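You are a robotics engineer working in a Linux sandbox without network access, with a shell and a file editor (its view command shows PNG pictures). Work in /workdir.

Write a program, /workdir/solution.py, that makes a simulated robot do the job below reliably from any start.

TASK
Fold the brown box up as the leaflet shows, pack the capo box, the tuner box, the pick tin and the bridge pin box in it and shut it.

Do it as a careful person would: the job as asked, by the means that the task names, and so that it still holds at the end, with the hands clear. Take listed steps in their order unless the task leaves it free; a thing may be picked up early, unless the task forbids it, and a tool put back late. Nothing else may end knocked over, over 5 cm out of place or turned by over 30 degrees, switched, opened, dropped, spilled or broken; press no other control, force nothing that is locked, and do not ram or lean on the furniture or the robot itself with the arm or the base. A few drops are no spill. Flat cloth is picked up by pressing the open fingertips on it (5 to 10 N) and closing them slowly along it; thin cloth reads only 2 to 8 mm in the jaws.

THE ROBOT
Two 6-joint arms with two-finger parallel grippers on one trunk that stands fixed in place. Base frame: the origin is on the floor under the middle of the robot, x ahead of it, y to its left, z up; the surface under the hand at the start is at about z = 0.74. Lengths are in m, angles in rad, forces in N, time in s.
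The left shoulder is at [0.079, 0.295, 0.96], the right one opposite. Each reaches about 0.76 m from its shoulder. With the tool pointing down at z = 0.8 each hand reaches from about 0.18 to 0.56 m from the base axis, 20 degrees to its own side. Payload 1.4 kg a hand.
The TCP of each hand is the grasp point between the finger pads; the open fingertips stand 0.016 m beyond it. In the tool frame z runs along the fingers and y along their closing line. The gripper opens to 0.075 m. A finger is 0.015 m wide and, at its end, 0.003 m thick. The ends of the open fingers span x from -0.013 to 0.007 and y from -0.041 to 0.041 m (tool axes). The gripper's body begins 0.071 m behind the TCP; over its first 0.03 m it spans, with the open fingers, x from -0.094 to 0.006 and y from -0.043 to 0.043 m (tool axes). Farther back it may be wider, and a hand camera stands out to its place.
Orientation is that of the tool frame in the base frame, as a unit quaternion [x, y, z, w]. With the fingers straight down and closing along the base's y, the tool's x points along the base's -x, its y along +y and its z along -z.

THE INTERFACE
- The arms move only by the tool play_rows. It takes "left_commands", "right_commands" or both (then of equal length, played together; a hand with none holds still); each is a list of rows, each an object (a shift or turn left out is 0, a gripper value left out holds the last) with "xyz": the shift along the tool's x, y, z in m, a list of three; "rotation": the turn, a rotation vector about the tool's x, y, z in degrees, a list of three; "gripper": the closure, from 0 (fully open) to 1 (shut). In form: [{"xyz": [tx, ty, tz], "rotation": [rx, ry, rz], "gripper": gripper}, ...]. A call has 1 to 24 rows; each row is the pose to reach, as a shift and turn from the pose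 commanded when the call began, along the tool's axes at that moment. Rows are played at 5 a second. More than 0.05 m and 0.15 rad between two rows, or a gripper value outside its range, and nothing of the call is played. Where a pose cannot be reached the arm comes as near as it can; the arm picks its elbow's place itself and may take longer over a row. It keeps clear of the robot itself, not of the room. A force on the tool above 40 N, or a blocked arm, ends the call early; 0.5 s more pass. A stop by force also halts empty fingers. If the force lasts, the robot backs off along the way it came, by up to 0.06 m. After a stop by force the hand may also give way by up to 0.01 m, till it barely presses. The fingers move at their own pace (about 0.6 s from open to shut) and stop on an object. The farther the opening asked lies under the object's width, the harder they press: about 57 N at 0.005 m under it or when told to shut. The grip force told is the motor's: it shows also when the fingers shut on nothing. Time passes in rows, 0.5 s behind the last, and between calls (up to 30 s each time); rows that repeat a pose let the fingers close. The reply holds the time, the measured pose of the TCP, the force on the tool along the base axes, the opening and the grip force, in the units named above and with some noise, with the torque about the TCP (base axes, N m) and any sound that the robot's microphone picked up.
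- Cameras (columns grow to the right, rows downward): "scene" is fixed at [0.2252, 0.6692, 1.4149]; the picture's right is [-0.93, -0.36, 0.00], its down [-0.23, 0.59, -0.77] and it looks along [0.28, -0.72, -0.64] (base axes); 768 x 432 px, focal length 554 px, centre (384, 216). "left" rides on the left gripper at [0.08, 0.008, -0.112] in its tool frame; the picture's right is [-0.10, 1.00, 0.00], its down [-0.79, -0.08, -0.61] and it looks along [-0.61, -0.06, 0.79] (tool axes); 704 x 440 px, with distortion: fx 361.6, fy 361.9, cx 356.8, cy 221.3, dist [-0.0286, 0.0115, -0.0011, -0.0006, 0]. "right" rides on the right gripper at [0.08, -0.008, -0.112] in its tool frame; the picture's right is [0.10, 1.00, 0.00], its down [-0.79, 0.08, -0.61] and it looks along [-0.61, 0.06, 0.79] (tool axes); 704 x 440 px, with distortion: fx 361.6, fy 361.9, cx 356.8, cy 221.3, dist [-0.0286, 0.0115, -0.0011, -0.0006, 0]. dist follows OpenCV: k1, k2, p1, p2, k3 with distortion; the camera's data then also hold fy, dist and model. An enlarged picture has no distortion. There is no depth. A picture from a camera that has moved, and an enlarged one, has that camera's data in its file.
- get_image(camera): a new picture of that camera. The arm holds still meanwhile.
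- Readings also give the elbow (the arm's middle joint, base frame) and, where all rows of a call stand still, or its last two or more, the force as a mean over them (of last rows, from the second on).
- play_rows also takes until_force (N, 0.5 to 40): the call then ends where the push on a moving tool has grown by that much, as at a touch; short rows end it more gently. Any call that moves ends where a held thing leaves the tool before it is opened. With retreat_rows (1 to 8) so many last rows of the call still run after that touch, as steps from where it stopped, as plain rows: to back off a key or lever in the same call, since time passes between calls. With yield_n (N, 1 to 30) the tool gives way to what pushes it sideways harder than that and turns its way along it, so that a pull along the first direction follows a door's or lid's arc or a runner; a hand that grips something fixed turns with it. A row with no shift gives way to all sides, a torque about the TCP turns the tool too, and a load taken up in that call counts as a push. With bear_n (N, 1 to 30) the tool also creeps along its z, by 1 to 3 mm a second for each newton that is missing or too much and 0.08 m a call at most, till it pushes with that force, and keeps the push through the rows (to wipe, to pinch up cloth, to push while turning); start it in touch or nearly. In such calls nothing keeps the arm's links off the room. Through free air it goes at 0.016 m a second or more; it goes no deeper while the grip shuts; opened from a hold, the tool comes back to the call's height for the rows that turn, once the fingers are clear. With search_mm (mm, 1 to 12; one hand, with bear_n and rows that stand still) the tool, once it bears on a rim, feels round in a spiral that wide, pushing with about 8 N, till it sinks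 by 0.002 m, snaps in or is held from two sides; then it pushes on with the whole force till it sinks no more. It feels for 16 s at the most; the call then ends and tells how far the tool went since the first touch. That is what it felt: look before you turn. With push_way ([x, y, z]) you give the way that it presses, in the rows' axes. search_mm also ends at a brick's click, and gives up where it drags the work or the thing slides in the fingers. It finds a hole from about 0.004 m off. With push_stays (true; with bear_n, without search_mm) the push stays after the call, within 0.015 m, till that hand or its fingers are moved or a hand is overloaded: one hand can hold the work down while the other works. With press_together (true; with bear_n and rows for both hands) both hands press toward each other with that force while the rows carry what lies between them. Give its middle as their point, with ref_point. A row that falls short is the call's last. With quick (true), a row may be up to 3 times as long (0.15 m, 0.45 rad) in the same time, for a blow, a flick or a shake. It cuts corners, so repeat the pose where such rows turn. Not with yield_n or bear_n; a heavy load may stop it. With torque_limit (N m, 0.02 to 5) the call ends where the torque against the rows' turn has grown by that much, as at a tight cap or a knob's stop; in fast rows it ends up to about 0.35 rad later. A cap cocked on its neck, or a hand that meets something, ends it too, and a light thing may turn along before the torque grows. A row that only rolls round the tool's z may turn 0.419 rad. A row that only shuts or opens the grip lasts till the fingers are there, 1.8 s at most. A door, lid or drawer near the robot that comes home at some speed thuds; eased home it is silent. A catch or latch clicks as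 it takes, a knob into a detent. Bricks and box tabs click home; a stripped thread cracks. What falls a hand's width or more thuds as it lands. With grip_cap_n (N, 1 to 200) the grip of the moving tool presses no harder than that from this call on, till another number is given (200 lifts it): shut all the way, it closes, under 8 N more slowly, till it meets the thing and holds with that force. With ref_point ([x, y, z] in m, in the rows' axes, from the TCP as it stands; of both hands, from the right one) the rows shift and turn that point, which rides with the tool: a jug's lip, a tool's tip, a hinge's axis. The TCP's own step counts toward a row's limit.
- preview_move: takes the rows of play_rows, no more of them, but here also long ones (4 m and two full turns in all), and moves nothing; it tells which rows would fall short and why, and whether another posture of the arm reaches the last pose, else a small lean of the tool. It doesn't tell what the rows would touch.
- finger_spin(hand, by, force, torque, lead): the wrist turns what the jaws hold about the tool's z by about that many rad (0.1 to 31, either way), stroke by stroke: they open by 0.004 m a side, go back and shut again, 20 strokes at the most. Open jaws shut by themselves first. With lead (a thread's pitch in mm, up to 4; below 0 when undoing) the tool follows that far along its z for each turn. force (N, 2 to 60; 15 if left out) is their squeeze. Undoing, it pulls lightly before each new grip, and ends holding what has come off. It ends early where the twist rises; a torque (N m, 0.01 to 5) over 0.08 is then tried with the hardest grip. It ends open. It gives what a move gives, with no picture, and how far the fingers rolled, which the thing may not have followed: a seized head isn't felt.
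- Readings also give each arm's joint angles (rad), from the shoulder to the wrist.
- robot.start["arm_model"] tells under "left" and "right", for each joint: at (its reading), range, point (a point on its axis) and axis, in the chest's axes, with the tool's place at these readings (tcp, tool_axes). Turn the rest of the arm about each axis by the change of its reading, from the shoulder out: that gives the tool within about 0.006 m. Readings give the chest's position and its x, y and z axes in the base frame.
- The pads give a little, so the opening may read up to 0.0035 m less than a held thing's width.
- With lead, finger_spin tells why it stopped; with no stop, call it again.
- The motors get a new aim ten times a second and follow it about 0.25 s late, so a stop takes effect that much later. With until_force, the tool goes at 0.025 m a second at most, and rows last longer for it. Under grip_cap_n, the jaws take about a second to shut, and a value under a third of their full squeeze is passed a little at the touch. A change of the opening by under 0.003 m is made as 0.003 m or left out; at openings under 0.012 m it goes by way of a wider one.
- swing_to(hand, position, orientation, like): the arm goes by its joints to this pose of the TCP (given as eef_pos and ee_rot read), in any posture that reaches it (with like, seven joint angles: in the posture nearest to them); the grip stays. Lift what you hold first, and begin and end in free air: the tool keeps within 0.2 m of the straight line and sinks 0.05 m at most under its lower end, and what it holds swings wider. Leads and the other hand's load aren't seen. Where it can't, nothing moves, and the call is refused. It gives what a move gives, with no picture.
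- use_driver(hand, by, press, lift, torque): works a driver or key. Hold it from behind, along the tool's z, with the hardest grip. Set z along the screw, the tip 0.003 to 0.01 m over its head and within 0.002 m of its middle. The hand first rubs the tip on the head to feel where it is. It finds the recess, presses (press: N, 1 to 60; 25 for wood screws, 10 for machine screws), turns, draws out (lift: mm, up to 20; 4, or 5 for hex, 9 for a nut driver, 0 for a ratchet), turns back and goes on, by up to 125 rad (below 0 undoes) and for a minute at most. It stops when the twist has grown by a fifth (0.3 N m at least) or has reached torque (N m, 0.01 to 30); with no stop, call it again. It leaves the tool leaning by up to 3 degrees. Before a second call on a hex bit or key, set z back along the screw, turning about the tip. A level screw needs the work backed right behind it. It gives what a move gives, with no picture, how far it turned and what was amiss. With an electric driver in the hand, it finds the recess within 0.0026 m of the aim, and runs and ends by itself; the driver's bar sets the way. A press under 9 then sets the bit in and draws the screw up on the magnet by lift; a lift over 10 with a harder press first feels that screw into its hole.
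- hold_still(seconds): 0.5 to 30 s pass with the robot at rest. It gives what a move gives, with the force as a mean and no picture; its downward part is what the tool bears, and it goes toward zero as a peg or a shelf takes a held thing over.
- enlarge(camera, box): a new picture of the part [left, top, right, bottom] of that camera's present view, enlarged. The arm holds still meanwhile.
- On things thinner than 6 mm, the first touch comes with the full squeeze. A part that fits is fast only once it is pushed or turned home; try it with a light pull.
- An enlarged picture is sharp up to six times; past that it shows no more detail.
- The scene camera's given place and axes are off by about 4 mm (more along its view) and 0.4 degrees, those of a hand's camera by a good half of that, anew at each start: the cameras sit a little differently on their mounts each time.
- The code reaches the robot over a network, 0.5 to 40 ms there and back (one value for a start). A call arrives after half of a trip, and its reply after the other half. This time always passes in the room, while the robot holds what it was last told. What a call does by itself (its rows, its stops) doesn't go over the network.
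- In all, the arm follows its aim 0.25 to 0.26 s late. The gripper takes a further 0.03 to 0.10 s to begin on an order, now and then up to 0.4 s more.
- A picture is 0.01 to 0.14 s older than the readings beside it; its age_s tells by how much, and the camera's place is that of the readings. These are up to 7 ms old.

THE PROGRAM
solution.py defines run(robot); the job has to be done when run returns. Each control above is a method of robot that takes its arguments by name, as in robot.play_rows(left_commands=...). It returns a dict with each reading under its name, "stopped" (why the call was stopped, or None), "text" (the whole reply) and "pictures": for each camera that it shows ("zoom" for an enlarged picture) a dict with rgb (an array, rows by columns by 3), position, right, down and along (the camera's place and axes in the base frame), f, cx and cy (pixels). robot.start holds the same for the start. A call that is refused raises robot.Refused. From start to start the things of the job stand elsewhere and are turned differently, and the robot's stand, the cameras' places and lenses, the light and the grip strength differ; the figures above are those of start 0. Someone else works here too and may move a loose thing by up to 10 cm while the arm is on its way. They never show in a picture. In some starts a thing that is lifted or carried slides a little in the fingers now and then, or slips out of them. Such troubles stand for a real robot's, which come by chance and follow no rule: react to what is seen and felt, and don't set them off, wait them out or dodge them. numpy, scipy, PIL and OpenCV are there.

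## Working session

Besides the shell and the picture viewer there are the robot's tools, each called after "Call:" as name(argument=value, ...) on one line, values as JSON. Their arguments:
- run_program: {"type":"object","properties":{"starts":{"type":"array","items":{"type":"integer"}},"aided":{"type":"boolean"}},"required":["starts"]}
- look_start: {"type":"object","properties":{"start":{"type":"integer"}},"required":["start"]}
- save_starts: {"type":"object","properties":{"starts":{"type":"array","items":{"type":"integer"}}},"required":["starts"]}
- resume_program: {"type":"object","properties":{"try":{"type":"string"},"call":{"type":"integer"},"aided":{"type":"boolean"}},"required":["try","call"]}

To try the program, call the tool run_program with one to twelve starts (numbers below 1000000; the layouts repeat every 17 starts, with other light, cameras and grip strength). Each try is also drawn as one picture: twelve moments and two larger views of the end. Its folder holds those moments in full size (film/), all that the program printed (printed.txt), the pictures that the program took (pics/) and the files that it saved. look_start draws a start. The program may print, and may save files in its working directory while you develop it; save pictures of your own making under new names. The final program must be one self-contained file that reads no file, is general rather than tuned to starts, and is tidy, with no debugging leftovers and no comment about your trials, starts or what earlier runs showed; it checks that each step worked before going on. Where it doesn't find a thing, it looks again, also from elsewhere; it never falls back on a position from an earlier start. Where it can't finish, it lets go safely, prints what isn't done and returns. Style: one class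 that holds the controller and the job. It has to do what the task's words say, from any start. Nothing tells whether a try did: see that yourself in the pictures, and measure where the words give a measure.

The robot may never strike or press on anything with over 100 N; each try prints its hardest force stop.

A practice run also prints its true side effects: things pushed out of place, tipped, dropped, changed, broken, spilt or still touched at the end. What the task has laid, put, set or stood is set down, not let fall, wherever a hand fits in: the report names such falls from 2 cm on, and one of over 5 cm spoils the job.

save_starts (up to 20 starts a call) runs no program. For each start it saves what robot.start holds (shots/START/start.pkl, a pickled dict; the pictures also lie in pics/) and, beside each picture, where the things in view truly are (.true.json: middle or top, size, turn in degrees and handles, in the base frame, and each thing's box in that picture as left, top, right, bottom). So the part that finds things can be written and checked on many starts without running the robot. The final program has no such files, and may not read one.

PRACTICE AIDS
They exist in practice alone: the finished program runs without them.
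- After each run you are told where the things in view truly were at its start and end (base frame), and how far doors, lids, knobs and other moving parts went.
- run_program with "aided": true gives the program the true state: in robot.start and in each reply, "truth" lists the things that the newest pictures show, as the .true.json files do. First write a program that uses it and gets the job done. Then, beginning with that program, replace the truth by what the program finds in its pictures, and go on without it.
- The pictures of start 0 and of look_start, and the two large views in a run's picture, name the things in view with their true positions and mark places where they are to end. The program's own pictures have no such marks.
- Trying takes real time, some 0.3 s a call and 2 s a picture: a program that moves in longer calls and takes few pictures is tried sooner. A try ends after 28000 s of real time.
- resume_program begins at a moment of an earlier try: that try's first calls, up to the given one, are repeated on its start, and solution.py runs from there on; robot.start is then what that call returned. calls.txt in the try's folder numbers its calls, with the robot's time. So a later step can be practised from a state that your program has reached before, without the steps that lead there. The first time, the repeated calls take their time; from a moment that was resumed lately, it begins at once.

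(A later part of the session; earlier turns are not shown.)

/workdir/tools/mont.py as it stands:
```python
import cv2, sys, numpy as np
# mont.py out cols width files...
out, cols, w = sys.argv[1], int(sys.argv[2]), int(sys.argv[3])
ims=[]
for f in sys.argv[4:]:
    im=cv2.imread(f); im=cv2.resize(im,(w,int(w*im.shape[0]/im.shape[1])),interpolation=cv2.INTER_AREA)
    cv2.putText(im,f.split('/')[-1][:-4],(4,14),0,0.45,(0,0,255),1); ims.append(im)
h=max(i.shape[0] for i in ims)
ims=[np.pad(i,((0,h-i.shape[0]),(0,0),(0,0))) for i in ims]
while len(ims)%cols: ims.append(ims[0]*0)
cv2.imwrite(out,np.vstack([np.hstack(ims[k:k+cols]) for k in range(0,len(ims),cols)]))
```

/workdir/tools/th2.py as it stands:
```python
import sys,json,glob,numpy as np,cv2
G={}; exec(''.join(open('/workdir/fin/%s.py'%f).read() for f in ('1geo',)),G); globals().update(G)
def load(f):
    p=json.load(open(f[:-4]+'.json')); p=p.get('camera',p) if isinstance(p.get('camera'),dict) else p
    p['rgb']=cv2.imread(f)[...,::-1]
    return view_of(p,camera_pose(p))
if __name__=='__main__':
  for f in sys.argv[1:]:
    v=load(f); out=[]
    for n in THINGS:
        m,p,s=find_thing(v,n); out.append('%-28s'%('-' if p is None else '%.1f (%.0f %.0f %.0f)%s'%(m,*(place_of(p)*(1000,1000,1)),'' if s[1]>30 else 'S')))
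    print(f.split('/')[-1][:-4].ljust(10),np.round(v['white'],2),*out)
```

Call:
run_program(starts=[34,48,37,39,52,53,40,41], aided=true)

```text
start 34: the program ran to its end; ended at 798 s after 489 calls; force stops 0; side effects: none; picture: runs/129_start34/film.png
truly, at the start (base frame, m): brown box middle [0.412, 0.05, 0.741], turned -84.0 degrees; capo box middle [0.492, 0.26, 0.749], turned -39.0 degrees; brown box inside top [0.414, 0.05, 0.743], turned -84.0 degrees; tuner box middle [0.325, -0.184, 0.749], turned -121.0 degrees; pick tin middle [0.646, 0.278, 0.748], turned -124.0 degrees; bridge pin box middle [0.654, -0.116, 0.748], turned 15.0 degrees; brown box left front ear middle [0.306, 0.148, 0.741], turned to -0.0 degrees (shut 90.0, open 0.0); brown box left side middle [0.4, 0.159, 0.741], turned to 0.0 degrees (shut 90.0, open 0.0); brown box left back ear middle [0.491, 0.168, 0.741], turned to 0.0 degrees (shut 90.0, open 0.0); brown box front wall middle [0.321, 0.04, 0.741], turned to -0.0 degrees (shut 90.0, open 0.0); brown box wall top middle [0.295, 0.037, 0.741], turned to -0.0 degrees (shut 90.0, open 0.0); brown box inner wall middle [0.27, 0.034, 0.741], turned to 0.0 degrees (shut 90.0, open 0.0); brown box right front ear middle [0.331, -0.069, 0.741], turned to -0.0 degrees (shut 90.0, open 0.0); brown box back wall middle [0.503, 0.06, 0.741], turned to -0.0 degrees (shut 90.0, open 0.0); brown box right side middle [0.424, -0.058, 0.741], turned to 0.0 degrees (shut 90.0, open 0.0); brown box left lid wing middle [0.581, 0.168, 0.741], turned to 0.0 degrees (shut 90.0, open 0.0)
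truly, at the end (base frame, m): brown box middle [0.388, 0.03, 0.741], turned -88.0 degrees; brown box left lid wing middle [0.39, 0.113, 0.77], turned to 88.5 degrees (shut 90.0, open 0.0); brown box left side middle [0.385, 0.117, 0.764], turned to 89.1 degrees (shut 90.0, open 0.0); brown box right lid wing middle [0.395, -0.052, 0.77], turned to 88.0 degrees (shut 90.0, open 0.0); brown box right side middle [0.391, -0.056, 0.764], turned to 89.1 degrees (shut 90.0, open 0.0); brown box left front ear middle [0.32, 0.087, 0.764], turned to 89.6 degrees (shut 90.0, open 0.0); brown box right front ear middle [0.324, -0.03, 0.764], turned to 89.6 degrees (shut 90.0, open 0.0); brown box wall top middle [0.322, 0.028, 0.787], turned to 83.5 degrees (shut 90.0, open 0.0); brown box lid middle [0.395, 0.031, 0.787], turned to 92.7 degrees (shut 90.0, open 0.0); brown box lid flap middle [0.331, 0.029, 0.769], turned to 86.8 degrees (shut 90.0, open 0.0); brown box inner wall middle [0.326, 0.028, 0.765], turned to 95.5 degrees (shut 90.0, open 0.0); brown box front wall middle [0.319, 0.028, 0.764], turned to 89.4 degrees (shut 90.0, open 0.0); brown box back wall middle [0.458, 0.033, 0.764], turned to 87.2 degrees (shut 90.0, open 0.0); power lead middle [0.352, -0.312, 0.743]; power plug middle [0.46, -0.291, 0.746], turned -90.0 degrees; power plug middle [0.46, -0.333, 0.746], turned -90.0 degrees
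truly, parts that move: brown box left front ear turns from 90 (shut) to 0 (open) degrees: -0 at the start, -76.4 to 159.7 on the way, 89.6 at the end; brown box left side turns from 90 (shut) to 0 (open) degrees: 0 at the start, 0 to 160.2 on the way, 89.1 at the end; brown box left back ear turns from 90 (shut) to 0 (open) degrees: 0 at the start, -76.3 to 167.9 on the way, 89.4 at the end; brown box front wall turns from 90 (shut) to 0 (open) degrees: -0 at the start, -3.8 to 90.7 on the way, 89.4 at the end; brown box wall top turns from 90 (shut) to 0 (open) degrees: -0 at the start, -1.2 to 85.2 on the way, 83.5 at the end; brown box inner wall turns from 90 (shut) to 0 (open) degrees: 0 at the start, -1.4 to 132.2 on the way, 95.5 at the end; brown box right front ear turns from 90 (shut) to 0 (open) degrees: -0 at the start, -77.9 to 165.1 on the way, 89.6 at the end; brown box back wall turns from 90 (shut) to 0 (open) degrees: -0 at the start, -0.3 to 90.5 on the way, 87.2 at the end
Trouble with creasing the ends: stopped in row 10 (left hand): the held thing left the tool; the commanded pose is now the measured one
The box is folded, packed and shut.
end c489 t=798 box 388 30 z741 yaw 2 tilt 0 Lwing=88 Lside=89 Rwing=88 Rside=89 Lfear=90 Rfear=90 top=84 Lbear=89 lid=93 Rbear=89
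TRIES {'placing the box': 2, 'creasing the ends': 2, 'packing the pick tin': 2, 'packing the bridge pin box': 3} troubles ('creasing the ends',)

start 48: the program ran to its end; ended at 737 s after 444 calls; force stops 0; side effects: none; picture: runs/129_start48/film.png
truly, at the start (base frame, m): brown box middle [0.381, -0.081, 0.741], turned -95.0 degrees; capo box middle [0.286, 0.107, 0.749], turned 12.0 degrees; brown box inside top [0.382, -0.081, 0.743], turned -95.0 degrees; tuner box middle [0.384, -0.309, 0.749], turned -147.0 degrees; pick tin middle [0.459, 0.148, 0.748], turned 17.0 degrees; bridge pin box middle [0.586, -0.276, 0.748], turned 151.0 degrees; brown box right side middle [0.372, -0.19, 0.741], turned to 0.0 degrees (shut 90.0, open 0.0); brown box left front ear middle [0.295, 0.035, 0.741], turned to -0.0 degrees (shut 90.0, open 0.0); brown box left side middle [0.389, 0.028, 0.741], turned to 0.0 degrees (shut 90.0, open 0.0); brown box right front ear middle [0.278, -0.182, 0.741], turned to -0.0 degrees (shut 90.0, open 0.0); brown box right back ear middle [0.463, -0.197, 0.741], turned to 0.0 degrees (shut 90.0, open 0.0); brown box front wall middle [0.289, -0.073, 0.741], turned to -0.0 degrees (shut 90.0, open 0.0); power plug middle [0.41, -0.391, 0.746], turned -90.0 degrees; brown box wall top middle [0.263, -0.071, 0.741], turned to -0.0 degrees (shut 90.0, open 0.0); brown box left back ear middle [0.48, 0.021, 0.741], turned to 0.0 degrees (shut 90.0, open 0.0); brown box inner wall middle [0.238, -0.069, 0.741], turned to 0.0 degrees (shut 90.0, open 0.0)
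truly, at the end (base frame, m): brown box middle [0.391, -0.032, 0.741], turned -90.0 degrees; capo box middle [0.362, 0.005, 0.752], turned -90.0 degrees; brown box right lid wing middle [0.395, -0.114, 0.77], turned to 89.0 degrees (shut 90.0, open 0.0); brown box right side middle [0.391, -0.118, 0.764], turned to 89.4 degrees (shut 90.0, open 0.0); brown box left lid wing middle [0.395, 0.05, 0.77], turned to 90.7 degrees (shut 90.0, open 0.0); brown box left side middle [0.391, 0.055, 0.764], turned to 89.3 degrees (shut 90.0, open 0.0); brown box right front ear middle [0.325, -0.09, 0.764], turned to 89.6 degrees (shut 90.0, open 0.0); brown box left front ear middle [0.325, 0.027, 0.764], turned to 89.6 degrees (shut 90.0, open 0.0); brown box wall top middle [0.325, -0.032, 0.787], turned to 82.7 degrees (shut 90.0, open 0.0); brown box lid middle [0.398, -0.032, 0.787], turned to 92.2 degrees (shut 90.0, open 0.0); brown box lid flap middle [0.333, -0.032, 0.77], turned to 87.2 degrees (shut 90.0, open 0.0); brown box inner wall middle [0.329, -0.032, 0.765], turned to 96.3 degrees (shut 90.0, open 0.0); brown box front wall middle [0.322, -0.032, 0.764], turned to 89.4 degrees (shut 90.0, open 0.0); brown box back wall middle [0.461, -0.032, 0.764], turned to 87.1 degrees (shut 90.0, open 0.0); power plug middle [0.41, -0.391, 0.746], turned -90.0 degrees; fret brush middle [0.492, 0.317, 0.76], turned -6.0 degrees
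truly, parts that move: brown box right side turns from 90 (shut) to 0 (open) degrees: 0 at the start, 0 to 160 on the way, 89.4 at the end; brown box left front ear turns from 90 (shut) to 0 (open) degrees: -0 at the start, -78.9 to 164 on the way, 89.6 at the end; brown box left side turns from 90 (shut) to 0 (open) degrees: 0 at the start, 0 to 161 on the way, 89.3 at the end; brown box right front ear turns from 90 (shut) to 0 (open) degrees: -0 at the start, -75.4 to 159.6 on the way, 89.6 at the end; brown box right back ear turns from 90 (shut) to 0 (open) degrees: 0 at the start, -75.3 to 166.9 on the way, 89.3 at the end; brown box front wall turns from 90 (shut) to 0 (open) degrees: -0 at the start, -4.8 to 90.7 on the way, 89.4 at the end; brown box wall top turns from 90 (shut) to 0 (open) degrees: -0 at the start, -1.2 to 84.5 on the way, 82.7 at the end; brown box left back ear turns from 90 (shut) to 0 (open) degrees: 0 at the start, -78.8 to 168 on the way, 89.3 at the end
The box is folded, packed and shut.
end c444 t=737 box 391 -32 z741 yaw 0 tilt 0 Rwing=89 Rside=89 Lwing=91 Lside=89 Rfear=90 Lfear=90 top=83 lid=92 Rbear=89 tuck=87 inner=96
TRIES {'the left side': 2} troubles ()

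start 37: the program ran to its end; ended at 694 s after 425 calls; force stops 0; side effects: none; picture: runs/129_start37/film.png
truly, at the start (base frame, m): brown box middle [0.424, 0.08, 0.741], turned -80.0 degrees; capo box middle [0.276, 0.27, 0.749], turned 171.0 degrees; brown box inside top [0.426, 0.08, 0.743], turned -80.0 degrees; tuner box middle [0.459, -0.15, 0.749], turned 166.0 degrees; pick tin middle [0.374, 0.27, 0.748], turned 146.0 degrees; bridge pin box middle [0.34, -0.146, 0.748], turned -74.0 degrees; brown box right front ear middle [0.351, -0.044, 0.741], turned to -0.0 degrees (shut 90.0, open 0.0); brown box inner wall middle [0.283, 0.055, 0.741], turned to 0.0 degrees (shut 90.0, open 0.0); brown box wall top middle [0.309, 0.059, 0.741], turned to -0.0 degrees (shut 90.0, open 0.0); brown box front wall middle [0.334, 0.064, 0.741], turned to -0.0 degrees (shut 90.0, open 0.0); brown box right side middle [0.443, -0.028, 0.741], turned to 0.0 degrees (shut 90.0, open 0.0); brown box left front ear middle [0.313, 0.171, 0.741], turned to -0.0 degrees (shut 90.0, open 0.0); brown box left side middle [0.405, 0.187, 0.741], turned to 0.0 degrees (shut 90.0, open 0.0); brown box left back ear middle [0.495, 0.203, 0.741], turned to 0.0 degrees (shut 90.0, open 0.0); power lead middle [0.302, -0.312, 0.743]; brown box right back ear middle [0.533, -0.012, 0.741], turned to 0.0 degrees (shut 90.0, open 0.0)
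truly, at the end (base frame, m): brown box middle [0.393, 0.03, 0.741], turned -89.0 degrees; brown box left lid wing middle [0.396, 0.113, 0.77], turned to 89.4 degrees (shut 90.0, open 0.0); brown box left side middle [0.392, 0.117, 0.764], turned to 89.0 degrees (shut 90.0, open 0.0); brown box right lid wing middle [0.399, -0.051, 0.77], turned to 90.5 degrees (shut 90.0, open 0.0); brown box right side middle [0.395, -0.056, 0.764], turned to 89.0 degrees (shut 90.0, open 0.0); brown box left front ear middle [0.326, 0.088, 0.764], turned to 89.6 degrees (shut 90.0, open 0.0); brown box right front ear middle [0.328, -0.029, 0.764], turned to 89.6 degrees (shut 90.0, open 0.0); brown box wall top middle [0.327, 0.029, 0.787], turned to 83.6 degrees (shut 90.0, open 0.0); brown box lid middle [0.4, 0.031, 0.787], turned to 92.2 degrees (shut 90.0, open 0.0); brown box lid flap middle [0.335, 0.029, 0.77], turned to 87.2 degrees (shut 90.0, open 0.0); brown box inner wall middle [0.331, 0.029, 0.765], turned to 95.4 degrees (shut 90.0, open 0.0); brown box front wall middle [0.324, 0.029, 0.764], turned to 89.4 degrees (shut 90.0, open 0.0); brown box back wall middle [0.463, 0.032, 0.764], turned to 87.1 degrees (shut 90.0, open 0.0); power plug middle [0.41, -0.291, 0.746], turned -90.0 degrees; power lead middle [0.302, -0.312, 0.743]; power plug middle [0.41, -0.333, 0.746], turned -90.0 degrees
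truly, parts that move: brown box right front ear turns from 90 (shut) to 0 (open) degrees: -0 at the start, -77.1 to 165 on the way, 89.6 at the end; brown box inner wall turns from 90 (shut) to 0 (open) degrees: 0 at the start, -1.4 to 128.4 on the way, 95.4 at the end; brown box wall top turns from 90 (shut) to 0 (open) degrees: -0 at the start, -1.2 to 85.1 on the way, 83.6 at the end; brown box front wall turns from 90 (shut) to 0 (open) degrees: -0 at the start, -3.7 to 90.7 on the way, 89.4 at the end; brown box right side turns from 90 (shut) to 0 (open) degrees: 0 at the start, 0 to 160.5 on the way, 89 at the end; brown box left front ear turns from 90 (shut) to 0 (open) degrees: -0 at the start, -75.7 to 160.8 on the way, 89.6 at the end; brown box left side turns from 90 (shut) to 0 (open) degrees: 0 at the start, 0 to 160 on the way, 89 at the end; brown box left back ear turns from 90 (shut) to 0 (open) degrees: 0 at the start, -75.7 to 167.3 on the way, 89.4 at the end
The box is folded, packed and shut.
end c425 t=694 box 393 30 z741 yaw 1 tilt 0 Lwing=89 Lside=89 Rwing=90 Rside=89 Lfear=90 Rfear=90 top=84 lid=92 Lbear=89 Rbear=89 tuck=87 inner=95
TRIES {} troubles ()

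start 39: the program ran to its end; ended at 646 s after 406 calls; force stops 0; side effects: none; picture: runs/129_start39/film.png
truly, at the start (base frame, m): brown box middle [0.425, 0.002, 0.741], turned -89.0 degrees; capo box middle [0.453, 0.193, 0.749], turned -90.0 degrees; brown box inside top [0.426, 0.002, 0.743], turned -89.0 degrees; tuner box middle [0.411, -0.316, 0.749], turned 5.0 degrees; pick tin middle [0.238, 0.211, 0.748], turned 145.0 degrees; bridge pin box middle [0.415, -0.203, 0.748], turned 52.0 degrees; brown box right front ear middle [0.333, -0.11, 0.741], turned to -0.0 degrees (shut 90.0, open 0.0); brown box left front ear middle [0.328, 0.108, 0.741], turned to -0.0 degrees (shut 90.0, open 0.0); brown box inner wall middle [0.282, -0.002, 0.741], turned to 0.0 degrees (shut 90.0, open 0.0); brown box wall top middle [0.307, -0.001, 0.741], turned to -0.0 degrees (shut 90.0, open 0.0); brown box front wall middle [0.333, 0.0, 0.741], turned to -0.0 degrees (shut 90.0, open 0.0); brown box right side middle [0.427, -0.107, 0.741], turned to 0.0 degrees (shut 90.0, open 0.0); brown box left side middle [0.422, 0.111, 0.741], turned to 0.0 degrees (shut 90.0, open 0.0); brown box right back ear middle [0.519, -0.105, 0.741], turned to 0.0 degrees (shut 90.0, open 0.0); power lead middle [0.302, -0.412, 0.743]; power plug middle [0.41, -0.391, 0.746], turned -90.0 degrees
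truly, at the end (base frame, m): brown box middle [0.391, 0.004, 0.741], turned -90.0 degrees; brown box left lid wing middle [0.395, 0.086, 0.769], turned to 91.4 degrees (shut 90.0, open 0.0); brown box left side middle [0.391, 0.091, 0.764], turned to 89.3 degrees (shut 90.0, open 0.0); brown box right lid wing middle [0.395, -0.077, 0.769], turned to 91.9 degrees (shut 90.0, open 0.0); brown box right side middle [0.391, -0.082, 0.764], turned to 89.3 degrees (shut 90.0, open 0.0); brown box left front ear middle [0.325, 0.063, 0.764], turned to 89.6 degrees (shut 90.0, open 0.0); brown box right front ear middle [0.325, -0.054, 0.764], turned to 89.6 degrees (shut 90.0, open 0.0); brown box wall top middle [0.325, 0.004, 0.787], turned to 84.5 degrees (shut 90.0, open 0.0); brown box lid middle [0.398, 0.004, 0.786], turned to 93.0 degrees (shut 90.0, open 0.0); brown box lid flap middle [0.333, 0.004, 0.768], turned to 86.5 degrees (shut 90.0, open 0.0); brown box inner wall middle [0.329, 0.004, 0.765], turned to 94.6 degrees (shut 90.0, open 0.0); brown box front wall middle [0.321, 0.004, 0.764], turned to 89.4 degrees (shut 90.0, open 0.0); brown box back wall middle [0.461, 0.005, 0.764], turned to 87.2 degrees (shut 90.0, open 0.0); fret brush middle [0.492, 0.317, 0.76], turned -6.0 degrees; graphite bottle middle [0.562, 0.297, 0.769], turned -90.0 degrees; power plug middle [0.41, -0.391, 0.746], turned -90.0 degrees
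truly, parts that move: brown box right front ear turns from 90 (shut) to 0 (open) degrees: -0 at the start, -77.4 to 162.9 on the way, 89.6 at the end; brown box left front ear turns from 90 (shut) to 0 (open) degrees: -0 at the start, -78 to 160 on the way, 89.6 at the end; brown box inner wall turns from 90 (shut) to 0 (open) degrees: 0 at the start, -1 to 130.7 on the way, 94.6 at the end; brown box wall top turns from 90 (shut) to 0 (open) degrees: -0 at the start, -0.9 to 86.1 on the way, 84.5 at the end; brown box front wall turns from 90 (shut) to 0 (open) degrees: -0 at the start, -5.6 to 90.7 on the way, 89.4 at the end; brown box right side turns from 90 (shut) to 0 (open) degrees: 0 at the start, 0 to 160.5 on the way, 89.3 at the end; brown box left side turns from 90 (shut) to 0 (open) degrees: 0 at the start, 0 to 160.7 on the way, 89.3 at the end; brown box right back ear turns from 90 (shut) to 0 (open) degrees: 0 at the start, -77.3 to 169.1 on the way, 89.3 at the end
The box is folded, packed and shut.
end c406 t=646 box 391 4 z741 yaw 0 tilt 0 Lwing=91 Lside=89 Rwing=92 Rside=89 Lfear=90 Rfear=90 top=84 lid=93 Lbear=89 Rbear=89
TRIES {} troubles ()

start 52: the program ran to its end; ended at 782 s after 471 calls; force stops 0; side effects: none; picture: runs/129_start52/film.png
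truly, at the start (base frame, m): brown box middle [0.463, 0.014, 0.741], turned -99.0 degrees; capo box middle [0.413, 0.232, 0.749], turned -27.0 degrees; brown box inside top [0.465, 0.013, 0.743], turned -99.0 degrees; tuner box middle [0.37, -0.255, 0.749], turned 92.0 degrees; pick tin middle [0.612, 0.182, 0.748], turned -154.0 degrees; bridge pin box middle [0.57, -0.189, 0.748], turned -2.0 degrees; brown box right front ear middle [0.353, -0.08, 0.741], turned to -0.0 degrees (shut 90.0, open 0.0); care case middle [0.387, 0.517, 0.756], turned -90.0 degrees; brown box right side middle [0.447, -0.094, 0.741], turned to 0.0 degrees (shut 90.0, open 0.0); brown box inner wall middle [0.321, 0.035, 0.741], turned to 0.0 degrees (shut 90.0, open 0.0); brown box wall top middle [0.347, 0.031, 0.741], turned to -0.0 degrees (shut 90.0, open 0.0); brown box front wall middle [0.372, 0.027, 0.741], turned to -0.0 degrees (shut 90.0, open 0.0); power lead middle [0.352, -0.362, 0.743]; brown box right back ear middle [0.537, -0.108, 0.741], turned to 0.0 degrees (shut 90.0, open 0.0); power plug middle [0.46, -0.341, 0.746], turned -90.0 degrees; wax pot middle [0.537, 0.457, 0.765], turned -90.0 degrees
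truly, at the end (base frame, m): brown box middle [0.39, 0.011, 0.741], turned -90.0 degrees; brown box left lid wing middle [0.395, 0.093, 0.769], turned to 90.4 degrees (shut 90.0, open 0.0); brown box left side middle [0.391, 0.098, 0.764], turned to 90.0 degrees (shut 90.0, open 0.0); brown box right lid wing middle [0.394, -0.071, 0.769], turned to 89.4 degrees (shut 90.0, open 0.0); brown box right side middle [0.39, -0.076, 0.764], turned to 89.6 degrees (shut 90.0, open 0.0); brown box left front ear middle [0.325, 0.069, 0.764], turned to 89.6 degrees (shut 90.0, open 0.0); brown box right front ear middle [0.324, -0.047, 0.764], turned to 89.6 degrees (shut 90.0, open 0.0); brown box wall top middle [0.324, 0.011, 0.787], turned to 83.6 degrees (shut 90.0, open 0.0); brown box lid middle [0.397, 0.011, 0.786], turned to 93.2 degrees (shut 90.0, open 0.0); brown box lid flap middle [0.332, 0.011, 0.767], turned to 86.3 degrees (shut 90.0, open 0.0); brown box inner wall middle [0.328, 0.011, 0.765], turned to 95.4 degrees (shut 90.0, open 0.0); brown box front wall middle [0.321, 0.011, 0.764], turned to 89.4 degrees (shut 90.0, open 0.0); brown box back wall middle [0.46, 0.011, 0.764], turned to 87.2 degrees (shut 90.0, open 0.0); power lead middle [0.352, -0.362, 0.743]; power plug middle [0.46, -0.341, 0.746], turned -90.0 degrees; power plug middle [0.46, -0.383, 0.746], turned -90.0 degrees
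truly, parts that move: brown box right front ear turns from 90 (shut) to 0 (open) degrees: -0 at the start, -77.9 to 164.4 on the way, 89.6 at the end; brown box right side turns from 90 (shut) to 0 (open) degrees: 0 at the start, 0 to 160.7 on the way, 89.6 at the end; brown box inner wall turns from 90 (shut) to 0 (open) degrees: 0 at the start, -1 to 134 on the way, 95.4 at the end; brown box wall top turns from 90 (shut) to 0 (open) degrees: -0 at the start, -0.9 to 85.3 on the way, 83.6 at the end; brown box front wall turns from 90 (shut) to 0 (open) degrees: -0 at the start, -5.4 to 90.7 on the way, 89.4 at the end; brown box right back ear turns from 90 (shut) to 0 (open) degrees: 0 at the start, -77.9 to 169.4 on the way, 89.4 at the end; brown box left front ear turns from 90 (shut) to 0 (open) degrees: -0 at the start, -77.9 to 162.3 on the way, 89.6 at the end; brown box left side turns from 90 (shut) to 0 (open) degrees: 0 at the start, 0 to 160.7 on the way, 90 at the end
Trouble with packing the bridge pin box: the bridge pin box is not in the right hand
The box is folded, packed and shut.
end c471 t=782 box 390 11 z741 yaw 0 tilt 0 Lwing=90 Lside=90 Rwing=89 Rside=90 Lfear=90 Rfear=90 top=84 lid=93 Lbear=89 Rbear=89 tuck=86
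TRIES {'the left side': 2, 'packing the pick tin': 2, 'packing the bridge pin box': 2} troubles ('packing the bridge pin box',)

start 53: the program ran to its end; ended at 698 s after 438 calls; force stops 0; side effects: none; picture: runs/129_start53/film.png
truly, at the start (base frame, m): brown box middle [0.346, 0.003, 0.741], turned -83.0 degrees; capo box middle [0.338, 0.235, 0.749], turned -43.0 degrees; brown box inside top [0.348, 0.003, 0.743], turned -83.0 degrees; tuner box middle [0.463, -0.219, 0.749], turned -173.0 degrees; pick tin middle [0.497, 0.215, 0.748], turned -40.0 degrees; bridge pin box middle [0.541, -0.212, 0.748], turned -83.0 degrees; brown box left side middle [0.333, 0.111, 0.741], turned to 0.0 degrees (shut 90.0, open 0.0); brown box left back ear middle [0.424, 0.122, 0.741], turned to 0.0 degrees (shut 90.0, open 0.0); fret brush middle [0.442, 0.317, 0.76], turned -6.0 degrees; brown box left front ear middle [0.24, 0.1, 0.741], turned to -0.0 degrees (shut 90.0, open 0.0); brown box right front ear middle [0.265, -0.116, 0.741], turned to -0.0 degrees (shut 90.0, open 0.0); graphite bottle middle [0.512, 0.297, 0.769], turned -90.0 degrees; brown box right side middle [0.359, -0.106, 0.741], turned to 0.0 degrees (shut 90.0, open 0.0); brown box left lid wing middle [0.514, 0.122, 0.741], turned to 0.0 degrees (shut 90.0, open 0.0); fretboard oil bottle middle [0.512, 0.357, 0.779], turned -90.0 degrees; wax pot middle [0.437, 0.407, 0.765], turned -90.0 degrees
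truly, at the end (base frame, m): brown box middle [0.388, 0.025, 0.741], turned -90.0 degrees; brown box left lid wing middle [0.392, 0.106, 0.771], turned to 91.7 degrees (shut 90.0, open 0.0); brown box left side middle [0.388, 0.112, 0.764], turned to 89.0 degrees (shut 90.0, open 0.0); brown box right lid wing middle [0.392, -0.057, 0.771], turned to 90.3 degrees (shut 90.0, open 0.0); brown box right side middle [0.388, -0.062, 0.764], turned to 89.0 degrees (shut 90.0, open 0.0); brown box left front ear middle [0.322, 0.084, 0.765], turned to 89.6 degrees (shut 90.0, open 0.0); brown box right front ear middle [0.322, -0.033, 0.765], turned to 89.6 degrees (shut 90.0, open 0.0); brown box wall top middle [0.322, 0.025, 0.787], turned to 82.6 degrees (shut 90.0, open 0.0); brown box lid middle [0.395, 0.025, 0.788], turned to 91.8 degrees (shut 90.0, open 0.0); brown box lid flap middle [0.33, 0.025, 0.771], turned to 87.5 degrees (shut 90.0, open 0.0); brown box inner wall middle [0.326, 0.025, 0.765], turned to 96.4 degrees (shut 90.0, open 0.0); brown box front wall middle [0.318, 0.025, 0.764], turned to 89.4 degrees (shut 90.0, open 0.0); fret brush middle [0.442, 0.317, 0.76], turned -6.0 degrees; brown box back wall middle [0.458, 0.025, 0.764], turned to 87.1 degrees (shut 90.0, open 0.0); graphite bottle middle [0.512, 0.297, 0.769], turned -90.0 degrees; fretboard oil bottle middle [0.512, 0.357, 0.779], turned -90.0 degrees
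truly, parts that move: brown box left side turns from 90 (shut) to 0 (open) degrees: 0 at the start, 0 to 159.7 on the way, 89 at the end; brown box left back ear turns from 90 (shut) to 0 (open) degrees: 0 at the start, -72.7 to 167.4 on the way, 89.3 at the end; brown box left front ear turns from 90 (shut) to 0 (open) degrees: -0 at the start, -74.4 to 158.5 on the way, 89.6 at the end; brown box right front ear turns from 90 (shut) to 0 (open) degrees: -0 at the start, -76.9 to 163 on the way, 89.6 at the end; brown box right side turns from 90 (shut) to 0 (open) degrees: 0 at the start, 0 to 160.3 on the way, 89 at the end; brown box left lid wing turns from 90 (shut) to 0 (open) degrees: 0 at the start, 0 to 162.1 on the way, 91.7 at the end; brown box front wall turns from 90 (shut) to 0 (open) degrees: -0 at the start, -3.9 to 90.7 on the way, 89.4 at the end; brown box wall top turns from 90 (shut) to 0 (open) degrees: -0 at the start, -1.2 to 84.1 on the way, 82.6 at the end
The box is folded, packed and shut.
end c438 t=698 box 388 25 z741 yaw 0 tilt 0 Lwing=92 Lside=89 Rwing=90 Rside=89 Lfear=90 Rfear=90 top=83 lid=92 Lbear=89 Rbear=89
TRIES {} troubles ()

start 40: the program ran to its end; ended at 726 s after 455 calls; force stops 0; side effects: none; picture: runs/129_start40/film.png
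truly, at the start (base frame, m): brown box middle [0.39, -0.003, 0.741], turned -98.0 degrees; capo box middle [0.272, 0.23, 0.749], turned 118.0 degrees; brown box inside top [0.391, -0.003, 0.743], turned -98.0 degrees; tuner box middle [0.324, -0.281, 0.749], turned 13.0 degrees; pick tin middle [0.458, 0.201, 0.748], turned 67.0 degrees; bridge pin box middle [0.443, -0.197, 0.748], turned -74.0 degrees; brown box right side middle [0.375, -0.111, 0.741], turned to 0.0 degrees (shut 90.0, open 0.0); brown box right front ear middle [0.282, -0.098, 0.741], turned to -0.0 degrees (shut 90.0, open 0.0); brown box right back ear middle [0.466, -0.123, 0.741], turned to 0.0 degrees (shut 90.0, open 0.0); care case middle [0.337, 0.517, 0.756], turned -90.0 degrees; power plug middle [0.41, -0.341, 0.746], turned -90.0 degrees; brown box front wall middle [0.299, 0.009, 0.741], turned to -0.0 degrees (shut 90.0, open 0.0); power lead middle [0.302, -0.362, 0.743]; brown box back wall middle [0.481, -0.015, 0.741], turned to -0.0 degrees (shut 90.0, open 0.0); brown box wall top middle [0.273, 0.013, 0.741], turned to -0.0 degrees (shut 90.0, open 0.0); brown box right lid wing middle [0.556, -0.125, 0.741], turned to 0.0 degrees (shut 90.0, open 0.0)
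truly, at the end (base frame, m): brown box middle [0.382, -0.008, 0.741], turned -88.0 degrees; brown box right lid wing middle [0.389, -0.09, 0.77], turned to 90.7 degrees (shut 90.0, open 0.0); brown box right side middle [0.385, -0.094, 0.764], turned to 89.8 degrees (shut 90.0, open 0.0); brown box left lid wing middle [0.384, 0.075, 0.77], turned to 87.8 degrees (shut 90.0, open 0.0); brown box left side middle [0.379, 0.079, 0.764], turned to 89.1 degrees (shut 90.0, open 0.0); brown box right front ear middle [0.318, -0.068, 0.764], turned to 89.6 degrees (shut 90.0, open 0.0); brown box left front ear middle [0.314, 0.048, 0.764], turned to 89.6 degrees (shut 90.0, open 0.0); brown box wall top middle [0.316, -0.01, 0.787], turned to 83.5 degrees (shut 90.0, open 0.0); brown box lid middle [0.389, -0.008, 0.787], turned to 92.6 degrees (shut 90.0, open 0.0); brown box lid flap middle [0.324, -0.01, 0.769], turned to 86.8 degrees (shut 90.0, open 0.0); brown box inner wall middle [0.32, -0.01, 0.765], turned to 95.5 degrees (shut 90.0, open 0.0); brown box front wall middle [0.313, -0.01, 0.764], turned to 89.4 degrees (shut 90.0, open 0.0); brown box back wall middle [0.452, -0.006, 0.764], turned to 87.1 degrees (shut 90.0, open 0.0); power plug middle [0.41, -0.341, 0.746], turned -90.0 degrees; power lead middle [0.302, -0.362, 0.743]; power plug middle [0.41, -0.383, 0.746], turned -90.0 degrees
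truly, parts that move: brown box right side turns from 90 (shut) to 0 (open) degrees: 0 at the start, 0 to 160.1 on the way, 89.8 at the end; brown box right front ear turns from 90 (shut) to 0 (open) degrees: -0 at the start, -75.8 to 163.8 on the way, 89.6 at the end; brown box right back ear turns from 90 (shut) to 0 (open) degrees: 0 at the start, -75.8 to 169.9 on the way, 89.4 at the end; brown box front wall turns from 90 (shut) to 0 (open) degrees: -0 at the start, -3 to 90.7 on the way, 89.4 at the end; brown box back wall turns from 90 (shut) to 0 (open) degrees: -0 at the start, -0.6 to 90.5 on the way, 87.1 at the end; brown box wall top turns from 90 (shut) to 0 (open) degrees: -0 at the start, -1.3 to 85.2 on the way, 83.5 at the end; brown box right lid wing turns from 90 (shut) to 0 (open) degrees: 0 at the start, -1.3 to 162.4 on the way, 90.7 at the end; brown box left front ear turns from 90 (shut) to 0 (open) degrees: -0 at the start, -78.6 to 163 on the way, 89.6 at the end
Trouble with packing the tuner box: the tuner box is not in the right hand
The box is folded, packed and shut.
end c455 t=726 box 382 -8 z741 yaw 2 tilt 0 Rwing=91 Rside=90 Lwing=88 Lside=89 Rfear=90 Lfear=90 top=84 lid=93 Rbear=89 tuck=87 inner=96 front=89 back=87
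TRIES {'packing the tuner box': 2} troubles ('packing the tuner box',)

start 41: the program ran to its end; ended at 711 s after 441 calls; force stops 0; side effects: none; picture: runs/129_start41/film.png
truly, at the start (base frame, m): brown box middle [0.432, 0.007, 0.741], turned -76.0 degrees; capo box middle [0.38, 0.234, 0.749], turned 122.0 degrees; brown box inside top [0.434, 0.007, 0.743], turned -76.0 degrees; tuner box middle [0.301, -0.233, 0.749], turned -83.0 degrees; pick tin middle [0.501, 0.218, 0.748], turned -35.0 degrees; bridge pin box middle [0.485, -0.234, 0.748], turned 132.0 degrees; brown box left side middle [0.406, 0.113, 0.741], turned to 0.0 degrees (shut 90.0, open 0.0); brown box left front ear middle [0.315, 0.09, 0.741], turned to -0.0 degrees (shut 90.0, open 0.0); brown box left back ear middle [0.495, 0.135, 0.741], turned to 0.0 degrees (shut 90.0, open 0.0); brown box right front ear middle [0.367, -0.122, 0.741], turned to -0.0 degrees (shut 90.0, open 0.0); brown box front wall middle [0.343, -0.015, 0.741], turned to -0.0 degrees (shut 90.0, open 0.0); brown box inner wall middle [0.294, -0.028, 0.741], turned to 0.0 degrees (shut 90.0, open 0.0); fret brush middle [0.492, 0.367, 0.76], turned -6.0 degrees; brown box wall top middle [0.318, -0.022, 0.741], turned to -0.0 degrees (shut 90.0, open 0.0); brown box back wall middle [0.521, 0.029, 0.741], turned to -0.0 degrees (shut 90.0, open 0.0); brown box right side middle [0.459, -0.099, 0.741], turned to 0.0 degrees (shut 90.0, open 0.0)
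truly, at the end (base frame, m): brown box middle [0.389, -0.013, 0.741], turned -91.0 degrees; brown box right lid wing middle [0.391, -0.096, 0.771], turned to 88.3 degrees (shut 90.0, open 0.0); brown box left lid wing middle [0.394, 0.068, 0.771], turned to 91.1 degrees (shut 90.0, open 0.0); brown box right side middle [0.387, -0.1, 0.764], turned to 89.1 degrees (shut 90.0, open 0.0); brown box left side middle [0.39, 0.074, 0.764], turned to 89.1 degrees (shut 90.0, open 0.0); brown box right front ear middle [0.322, -0.07, 0.764], turned to 89.6 degrees (shut 90.0, open 0.0); brown box left front ear middle [0.324, 0.046, 0.764], turned to 89.6 degrees (shut 90.0, open 0.0); brown box wall top middle [0.323, -0.012, 0.787], turned to 84.6 degrees (shut 90.0, open 0.0); brown box lid middle [0.396, -0.013, 0.787], turned to 92.1 degrees (shut 90.0, open 0.0); brown box lid flap middle [0.331, -0.012, 0.77], turned to 87.3 degrees (shut 90.0, open 0.0); brown box inner wall middle [0.326, -0.012, 0.765], turned to 94.5 degrees (shut 90.0, open 0.0); brown box front wall middle [0.319, -0.012, 0.764], turned to 89.4 degrees (shut 90.0, open 0.0); brown box back wall middle [0.459, -0.014, 0.764], turned to 87.1 degrees (shut 90.0, open 0.0); power plug middle [0.41, -0.341, 0.746], turned -90.0 degrees; power lead middle [0.303, -0.362, 0.743]; power plug middle [0.41, -0.383, 0.746], turned -90.0 degrees
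truly, parts that move: brown box left side turns from 90 (shut) to 0 (open) degrees: 0 at the start, 0 to 160.6 on the way, 89.1 at the end; brown box left front ear turns from 90 (shut) to 0 (open) degrees: -0 at the start, -77.7 to 158 on the way, 89.6 at the end; brown box left back ear turns from 90 (shut) to 0 (open) degrees: 0 at the start, -77.7 to 169.6 on the way, 89.3 at the end; brown box right front ear turns from 90 (shut) to 0 (open) degrees: -0 at the start, -78.3 to 159.3 on the way, 89.6 at the end; brown box front wall turns from 90 (shut) to 0 (open) degrees: -0 at the start, -4.3 to 90.7 on the way, 89.4 at the end; brown box inner wall turns from 90 (shut) to 0 (open) degrees: 0 at the start, -1.5 to 127.3 on the way, 94.5 at the end; brown box wall top turns from 90 (shut) to 0 (open) degrees: -0 at the start, -1.1 to 86.3 on the way, 84.6 at the end; brown box back wall turns from 90 (shut) to 0 (open) degrees: -0 at the start, -0.7 to 90.6 on the way, 87.1 at the end
The box is folded, packed and shut.
end c441 t=711 box 389 -13 z741 yaw -1 tilt 0 Rwing=88 Lwing=91 Rside=89 Lside=89 Rfear=90 Lfear=90 top=85 lid=92 Rbear=89 Lbear=89
TRIES {'the right side': 2} troubles ()
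```

```bash
cd /workdir && for k in 34 52 40; do echo "#### $k"; sed -n '/== packing/,$p' runs/129_start$k/log.txt | grep -v previews | cut -c1-170 | awk '/inspect/{l[n++]=$0; next} {if(n){print l[n-1]; n=0} print}'; done; grep -n -B3 -A8 "Trouble with creas" runs/129_start34/log.txt | cut -c1-200
```

```text
#### 34
== packing the capo box 
   found left [483. 265. -38.] (72, 36, 18) true [492. 260. 749. -39.   0.]
   plan width 36 tool z [ 0.09  0.   -1.  ] slot [-26.  32. -90.] z 3
   inspect capo box [-28.  33.  90.] True true [-29.  36.  12.  91.   0.]
  look[336] t=595 box 383 28 1 off -5 3 1 
== packing the tuner box 
   found right [ 320. -183.   59.] (62, 40, 18) true [ 325. -184.  749. -121.    0.]
   plan width 40 tool z [ 0.26  0.   -0.97] slot [ 23. -37.  90.] z 3
   inspect tuner box [ 22. -35.  91.] True true [ 20. -36.  12.  91.   0.]
  look[361] t=627 box 383 27 1 off -5 2 1 
== packing the pick tin 
   found left [634. 285.  57.] (55, 40, 16) true [ 646.  278.  748. -124.    0.]
  look[376] t=646 box 383 28 1 off -5 3 1 
== packing the pick tin 
   found left [550. 257.  58.] (55, 40, 16) true [ 559.  252.  748. -123.    0.]
   plan width 55 tool z [-0.   -0.34 -0.94] slot [23. 41. 90.] z 3
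   inspect pick tin [24. 40. 88.] True true [23. 42. 11. 90.  0.]
  look[404] t=684 box 383 30 0 off -5 3 0 top=73(84)
== packing the bridge pin box 
   found right [ 647. -114.   15.] (50, 36, 16) true [ 654. -116.  748.   15.    0.]
  look[416] t=702 box 387 33 4 off -4 3 1 top=73(84)
== packing the bridge pin box 
   found right [ 613. -117.   12.] (50, 36, 16) true [ 619. -121.  748.   11.    0.]
  look[430] t=721 box 387 33 3 off -4 3 0 top=72(84) Rwing=99(88)
== packing the bridge pin box 
   found right [ 573. -124.   10.] (50, 36, 16) true [ 579. -128.  748.   10.    0.]
   plan width 36 tool z [ 0.34  0.   -0.94] slot [-26. -43.  90.] z 3
   inspect bridge pin box [-26. -41.  90.] True true [-27. -44.  11.  90.   0.]
  look[458] t=759 box 386 33 3 off -5 3 0 top=72(84) Rwing=99(88)
== shutting the lid -1
  look[486] t=798 box 383 33 2 off -5 3 0 top=72(84) back=88 lid=91 tuck=88 Lwing=90 Rwing=97(88)
The box is folded, packed and shut.
end c489 t=798 box 388 30 z741 yaw 2 tilt 0 Lwing=88 Lside=89 Rwing=88 Rside=89 Lfear=90 Rfear=90 top=84 Lbear=89 lid=93 Rbear=89
TRIES {'placing the box': 2, 'creasing the ends': 2, 'packing the pick tin': 2, 'packing the bridge pin box': 3} troubles ('creasing the ends',)
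#### 52
== packing the capo box 
   found left [410. 225. -27.] (72, 36, 18) true [413. 232. 749. -27.   0.]
   plan width 36 tool z [ 0.  0. -1.] slot [-26.  32. -90.] z 3
   inspect capo box [-27.  35.  90.] True true [-28.  37.  12.  90.   0.]
  look[325] t=588 box 391 4 -0 off -3 -7 -0 top=104(84)
== packing the tuner box 
   found right [ 363. -263.   93.] (62, 40, 18) true [ 370. -255.  749.   92.    0.]
   plan width 40 tool z [ 0.26  0.   -0.97] slot [ 23. -37.  90.] z 3
   inspect tuner box [ 20. -35.  91.] True true [ 19. -39.  12.  90.   0.]
  look[348] t=618 box 391 3 -0 off -3 -8 -0 top=104(84)
== packing the pick tin 
   found left [607. 173.  25.] (55, 40, 16) true [ 612.  182.  748. -154.    0.]
  look[360] t=634 box 391 3 -0 off -3 -8 -0 top=104(84)
== packing the pick tin 
   found left [517. 182.  20.] (55, 40, 16) true [ 520.  189.  748. -159.    0.]
   plan width 40 tool z [ 0.26  0.   -0.97] slot [ 23.  40. -90.] z 3
   inspect pick tin [22. 38. 89.] True true [21. 41. 11. 90.  0.]
  look[386] t=672 box 391 3 -0 off -3 -8 -0 top=105(84)
== packing the bridge pin box 
   found right [ 563. -200.   -3.] (50, 36, 16) true [ 570. -189.  748.   -2.    0.]
   plan width 36 tool z [ 0.34  0.   -0.94] slot [-26. -43.  90.] z 3
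Trouble with packing the bridge pin box: the bridge pin box is not in the right hand
  look[409] t=702 box 391 4 0 off -3 -7 0 top=106(84)
== packing the bridge pin box 
   found right [ 588. -144.   -4.] (50, 36, 16) true [ 597. -131.  748.   -3.    0.]
   plan width 36 tool z [ 0.34  0.   -0.94] slot [-26. -43.  90.] z 3
   inspect bridge pin box [-26. -39.  91.] True true [-27. -42.  11.  91.   0.]
  look[437] t=740 box 391 4 -0 off -3 -7 -0 top=107(84)
== shutting the lid -1
  look[468] t=782 box 387 4 -0 off -3 -7 -0 top=107(84) back=89 lid=91 tuck=88 Lwing=96(90) Rwing=93(89)
The box is folded, packed and shut.
end c471 t=782 box 390 11 z741 yaw 0 tilt 0 Lwing=90 Lside=90 Rwing=89 Rside=90 Lfear=90 Rfear=90 top=84 lid=93 Lbear=89 Rbear=89 tuck=86
TRIES {'the left side': 2, 'packing the pick tin': 2, 'packing the bridge pin box': 2} troubles ('packing the bridge pin box',)
#### 40
== packing the capo box 
   found left [277. 228. 116.] (72, 36, 18) true [272. 230. 749. 118.   0.]
   plan width 36 tool z [ 0.  0. -1.] slot [-26.  32.  90.] z 3
   inspect capo box [-28.  33.  90.] True true [-28.  36.  12.  90.   0.]
  look[314] t=544 box 380 -11 -0 off -3 -6 -1 top=66(84)
== packing the tuner box 
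   found right [ 313. -288.   12.] (62, 40, 18) true [ 324. -281.  749.   13.    0.]
   plan width 40 tool z [ 0.26  0.   -0.97] slot [ 23. -37.  90.] z 3
Trouble with packing the tuner box: the tuner box is not in the right hand
  look[336] t=572 box 381 -11 -0 off -2 -6 -1 top=66(84)
== packing the tuner box 
   found right [ 249. -269.    9.] (62, 40, 18) true [ 260. -266.  749.   10.    0.]
   plan width 62 tool z [-0.   -0.17 -0.98] slot [ 23. -37.  90.] z 3
   inspect tuner box [ 45. -33.  94.] False true [ 38. -42.  12.  90.   0.]
  look[364] t=612 box 385 -6 3 off -1 -5 -1 top=65(84)
== packing the pick tin 
   found left [461. 194.  65.] (55, 40, 16) true [458. 201. 748.  67.   0.]
   plan width 40 tool z [ 0.17  0.   -0.98] slot [ 23.  41. -90.] z 3
   inspect pick tin [22. 41. 90.] True true [21. 44. 11. 90.  0.]
  look[393] t=651 box 386 -8 2 off -0 -7 -2 top=64(84)
== packing the bridge pin box 
   found right [ 437. -206.  106.] (50, 36, 16) true [ 443. -197.  748.  -74.    0.]
   plan width 36 tool z [ 0.  0. -1.] slot [-26. -43.  90.] z 3
   inspect bridge pin box [-27. -43.  90.] True true [-27. -46.  11.  89.   0.]
  look[421] t=683 box 386 -8 2 off -0 -7 -2 top=62(84)
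== shutting the lid +1
  look[452] t=726 box 380 -15 0 off -2 -7 -2 top=60(84) back=88 lid=91 tuck=88 Lwing=95(88) Rwing=90
The box is folded, packed and shut.
end c455 t=726 box 382 -8 z741 yaw 2 tilt 0 Rwing=91 Rside=90 Lwing=88 Lside=89 Rfear=90 Lfear=90 top=84 lid=93 Rbear=89 tuck=87 inner=96 front=89 back=87
TRIES {'packing the tuner box': 2} troubles ('packing the tuner box',)
15-  look[118] t=247 box 405 42 4 off -6 2 0 Lside=97(92) Rside=96(92) Lfear=85(82) Rfear=87(85) Lbear=85 Rbear=88
16-== creasing the ends +1
17-   >> call 125 t=257.2 stopped: stopped in row 10 (left hand): the held thing left the tool; the commanded pose is now the measured one
18:Trouble with creasing the ends: stopped in row 10 (left hand): the held thing left the tool; the commanded pose is now the measured one
19-  look[132] t=273 box 352 23 7 off -6 2 1 front=-3(-0) Lside=81(76) Rside=96(92)
20-== placing the box +1
21-  look[141] t=288 box 385 25 4 off -7 2 1 Lside=94(89) Rside=96(92)
22-== creasing the ends +1
23-  look[157] t=325 box 402 23 4 off -6 3 1 front=26 top=9(1) inner=57(60) back=13 Lside=94(89) Rside=93(89)
24-== the front wall -1
25-   >> call 188 t=369.0 heard: click, click
26-  look[190] t=378 box 405 21 3 off -6 3 0 front=89 top=80 inner=97
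```

```bash
cd /workdir && ls runs/129_start40/pics | grep png | tr '\n' ' '; awk '$1>=336 && $1<=366' runs/129_start40/calls.txt | tr '\n' ';'
```

```text
000_left.png 000_right.png 000_scene.png 005_left.png 006_right.png 010_left.png 012_left.png 015_left.png 017_left.png 020_left.png 022_left.png 024_left.png 027_left.png 031_right.png 033_right.png 036_right.png 038_right.png 041_right.png 043_right.png 046_right.png 048_right.png 060_left.png 061_right.png 089_left.png 090_right.png 111_left.png 112_right.png 121_left.png 122_right.png 137_left.png 138_right.png 152_left.png 153_right.png 171_left.png 172_right.png 209_left.png 210_right.png 219_left.png 220_right.png 236_left.png 237_right.png 267_left.png 268_right.png 299_left.png 300_right.png 312_left.png 313_right.png 324_left.png 325_right.png 334_left.png 335_right.png 337_left.png 340_left.png 357_left.png 359_left.png 360_right.png 362_right.png 365_right.png 382_left.png 383_right.png 385_right.png 387_right.png 395_right.png 409_right.png 411_left.png 412_right.png 414_left.png 415_right.png 416_scene.png 418_left.png 421_left.png 439_left.png 441_left.png 442_right.png 443_scene.png 445_right.png 448_right.png 467_right.png 469_left.png 470_right.png 502_left.png 503_right.png 336 570.9 s swing_to;337 572.4 s play_rows;338 572.4 s get_image;339 572.5 s get_image;340 575.5 s play_rows;341 575.5 s get_image;342 577.1 s play_rows;343 577.2 s get_image;344 577.4 s preview_move;345 577.4 s preview_move;346 577.5 s preview_move;347 577.5 s preview_move;348 577.5 s preview_move;349 582.9 s play_rows;350 584.2 s play_rows;351 584.2 s get_image;352 585.5 s play_rows;353 586.2 s play_rows;354 586.9 s play_rows;355 587.8 s play_rows;356 589.2 s play_rows;357 591.3 s play_rows;358 592.2 s play_rows;359 597.6 s play_rows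;360 598.5 s play_rows;361 600.4 s play_rows;362 604.0 s play_rows;363 607.3 s play_rows;364 607.3 s get_image;365 610.0 s play_rows;366 610.1 s get_image;
```

```bash
cd /workdir && P=runs/129_start40/pics; python3 tools/mont.py tmp/m.png 2 640 $P/387_right.png $P/395_right.png $P/409_right.png $P/467_right.png; python3 tools/th2.py $P/385_right.png $P/387_right.png $P/395_right.png $P/409_right.png
```

```text
385_right  (0.1+0.07j) 7.3 (353 30 94)              0.5 (270 -265 14)            -                            3.0 (455 -187 105)          
387_right  (0.1+0.06j) -                            0.7 (271 -268 14)            30.6 (162 -351 98)           0.2 (456 -185 109)          
395_right  (0.1+0.07j) 11.1 (594 -336 155)          0.4 (266 -264 10)            2.9 (171 -259 98)            13.7 (458 -213 -27)         
409_right  (0.1+0.06j) 1.0 (358 61 97)              0.4 (438 -13 97)             0.5 (463 257 69)             -                           
```

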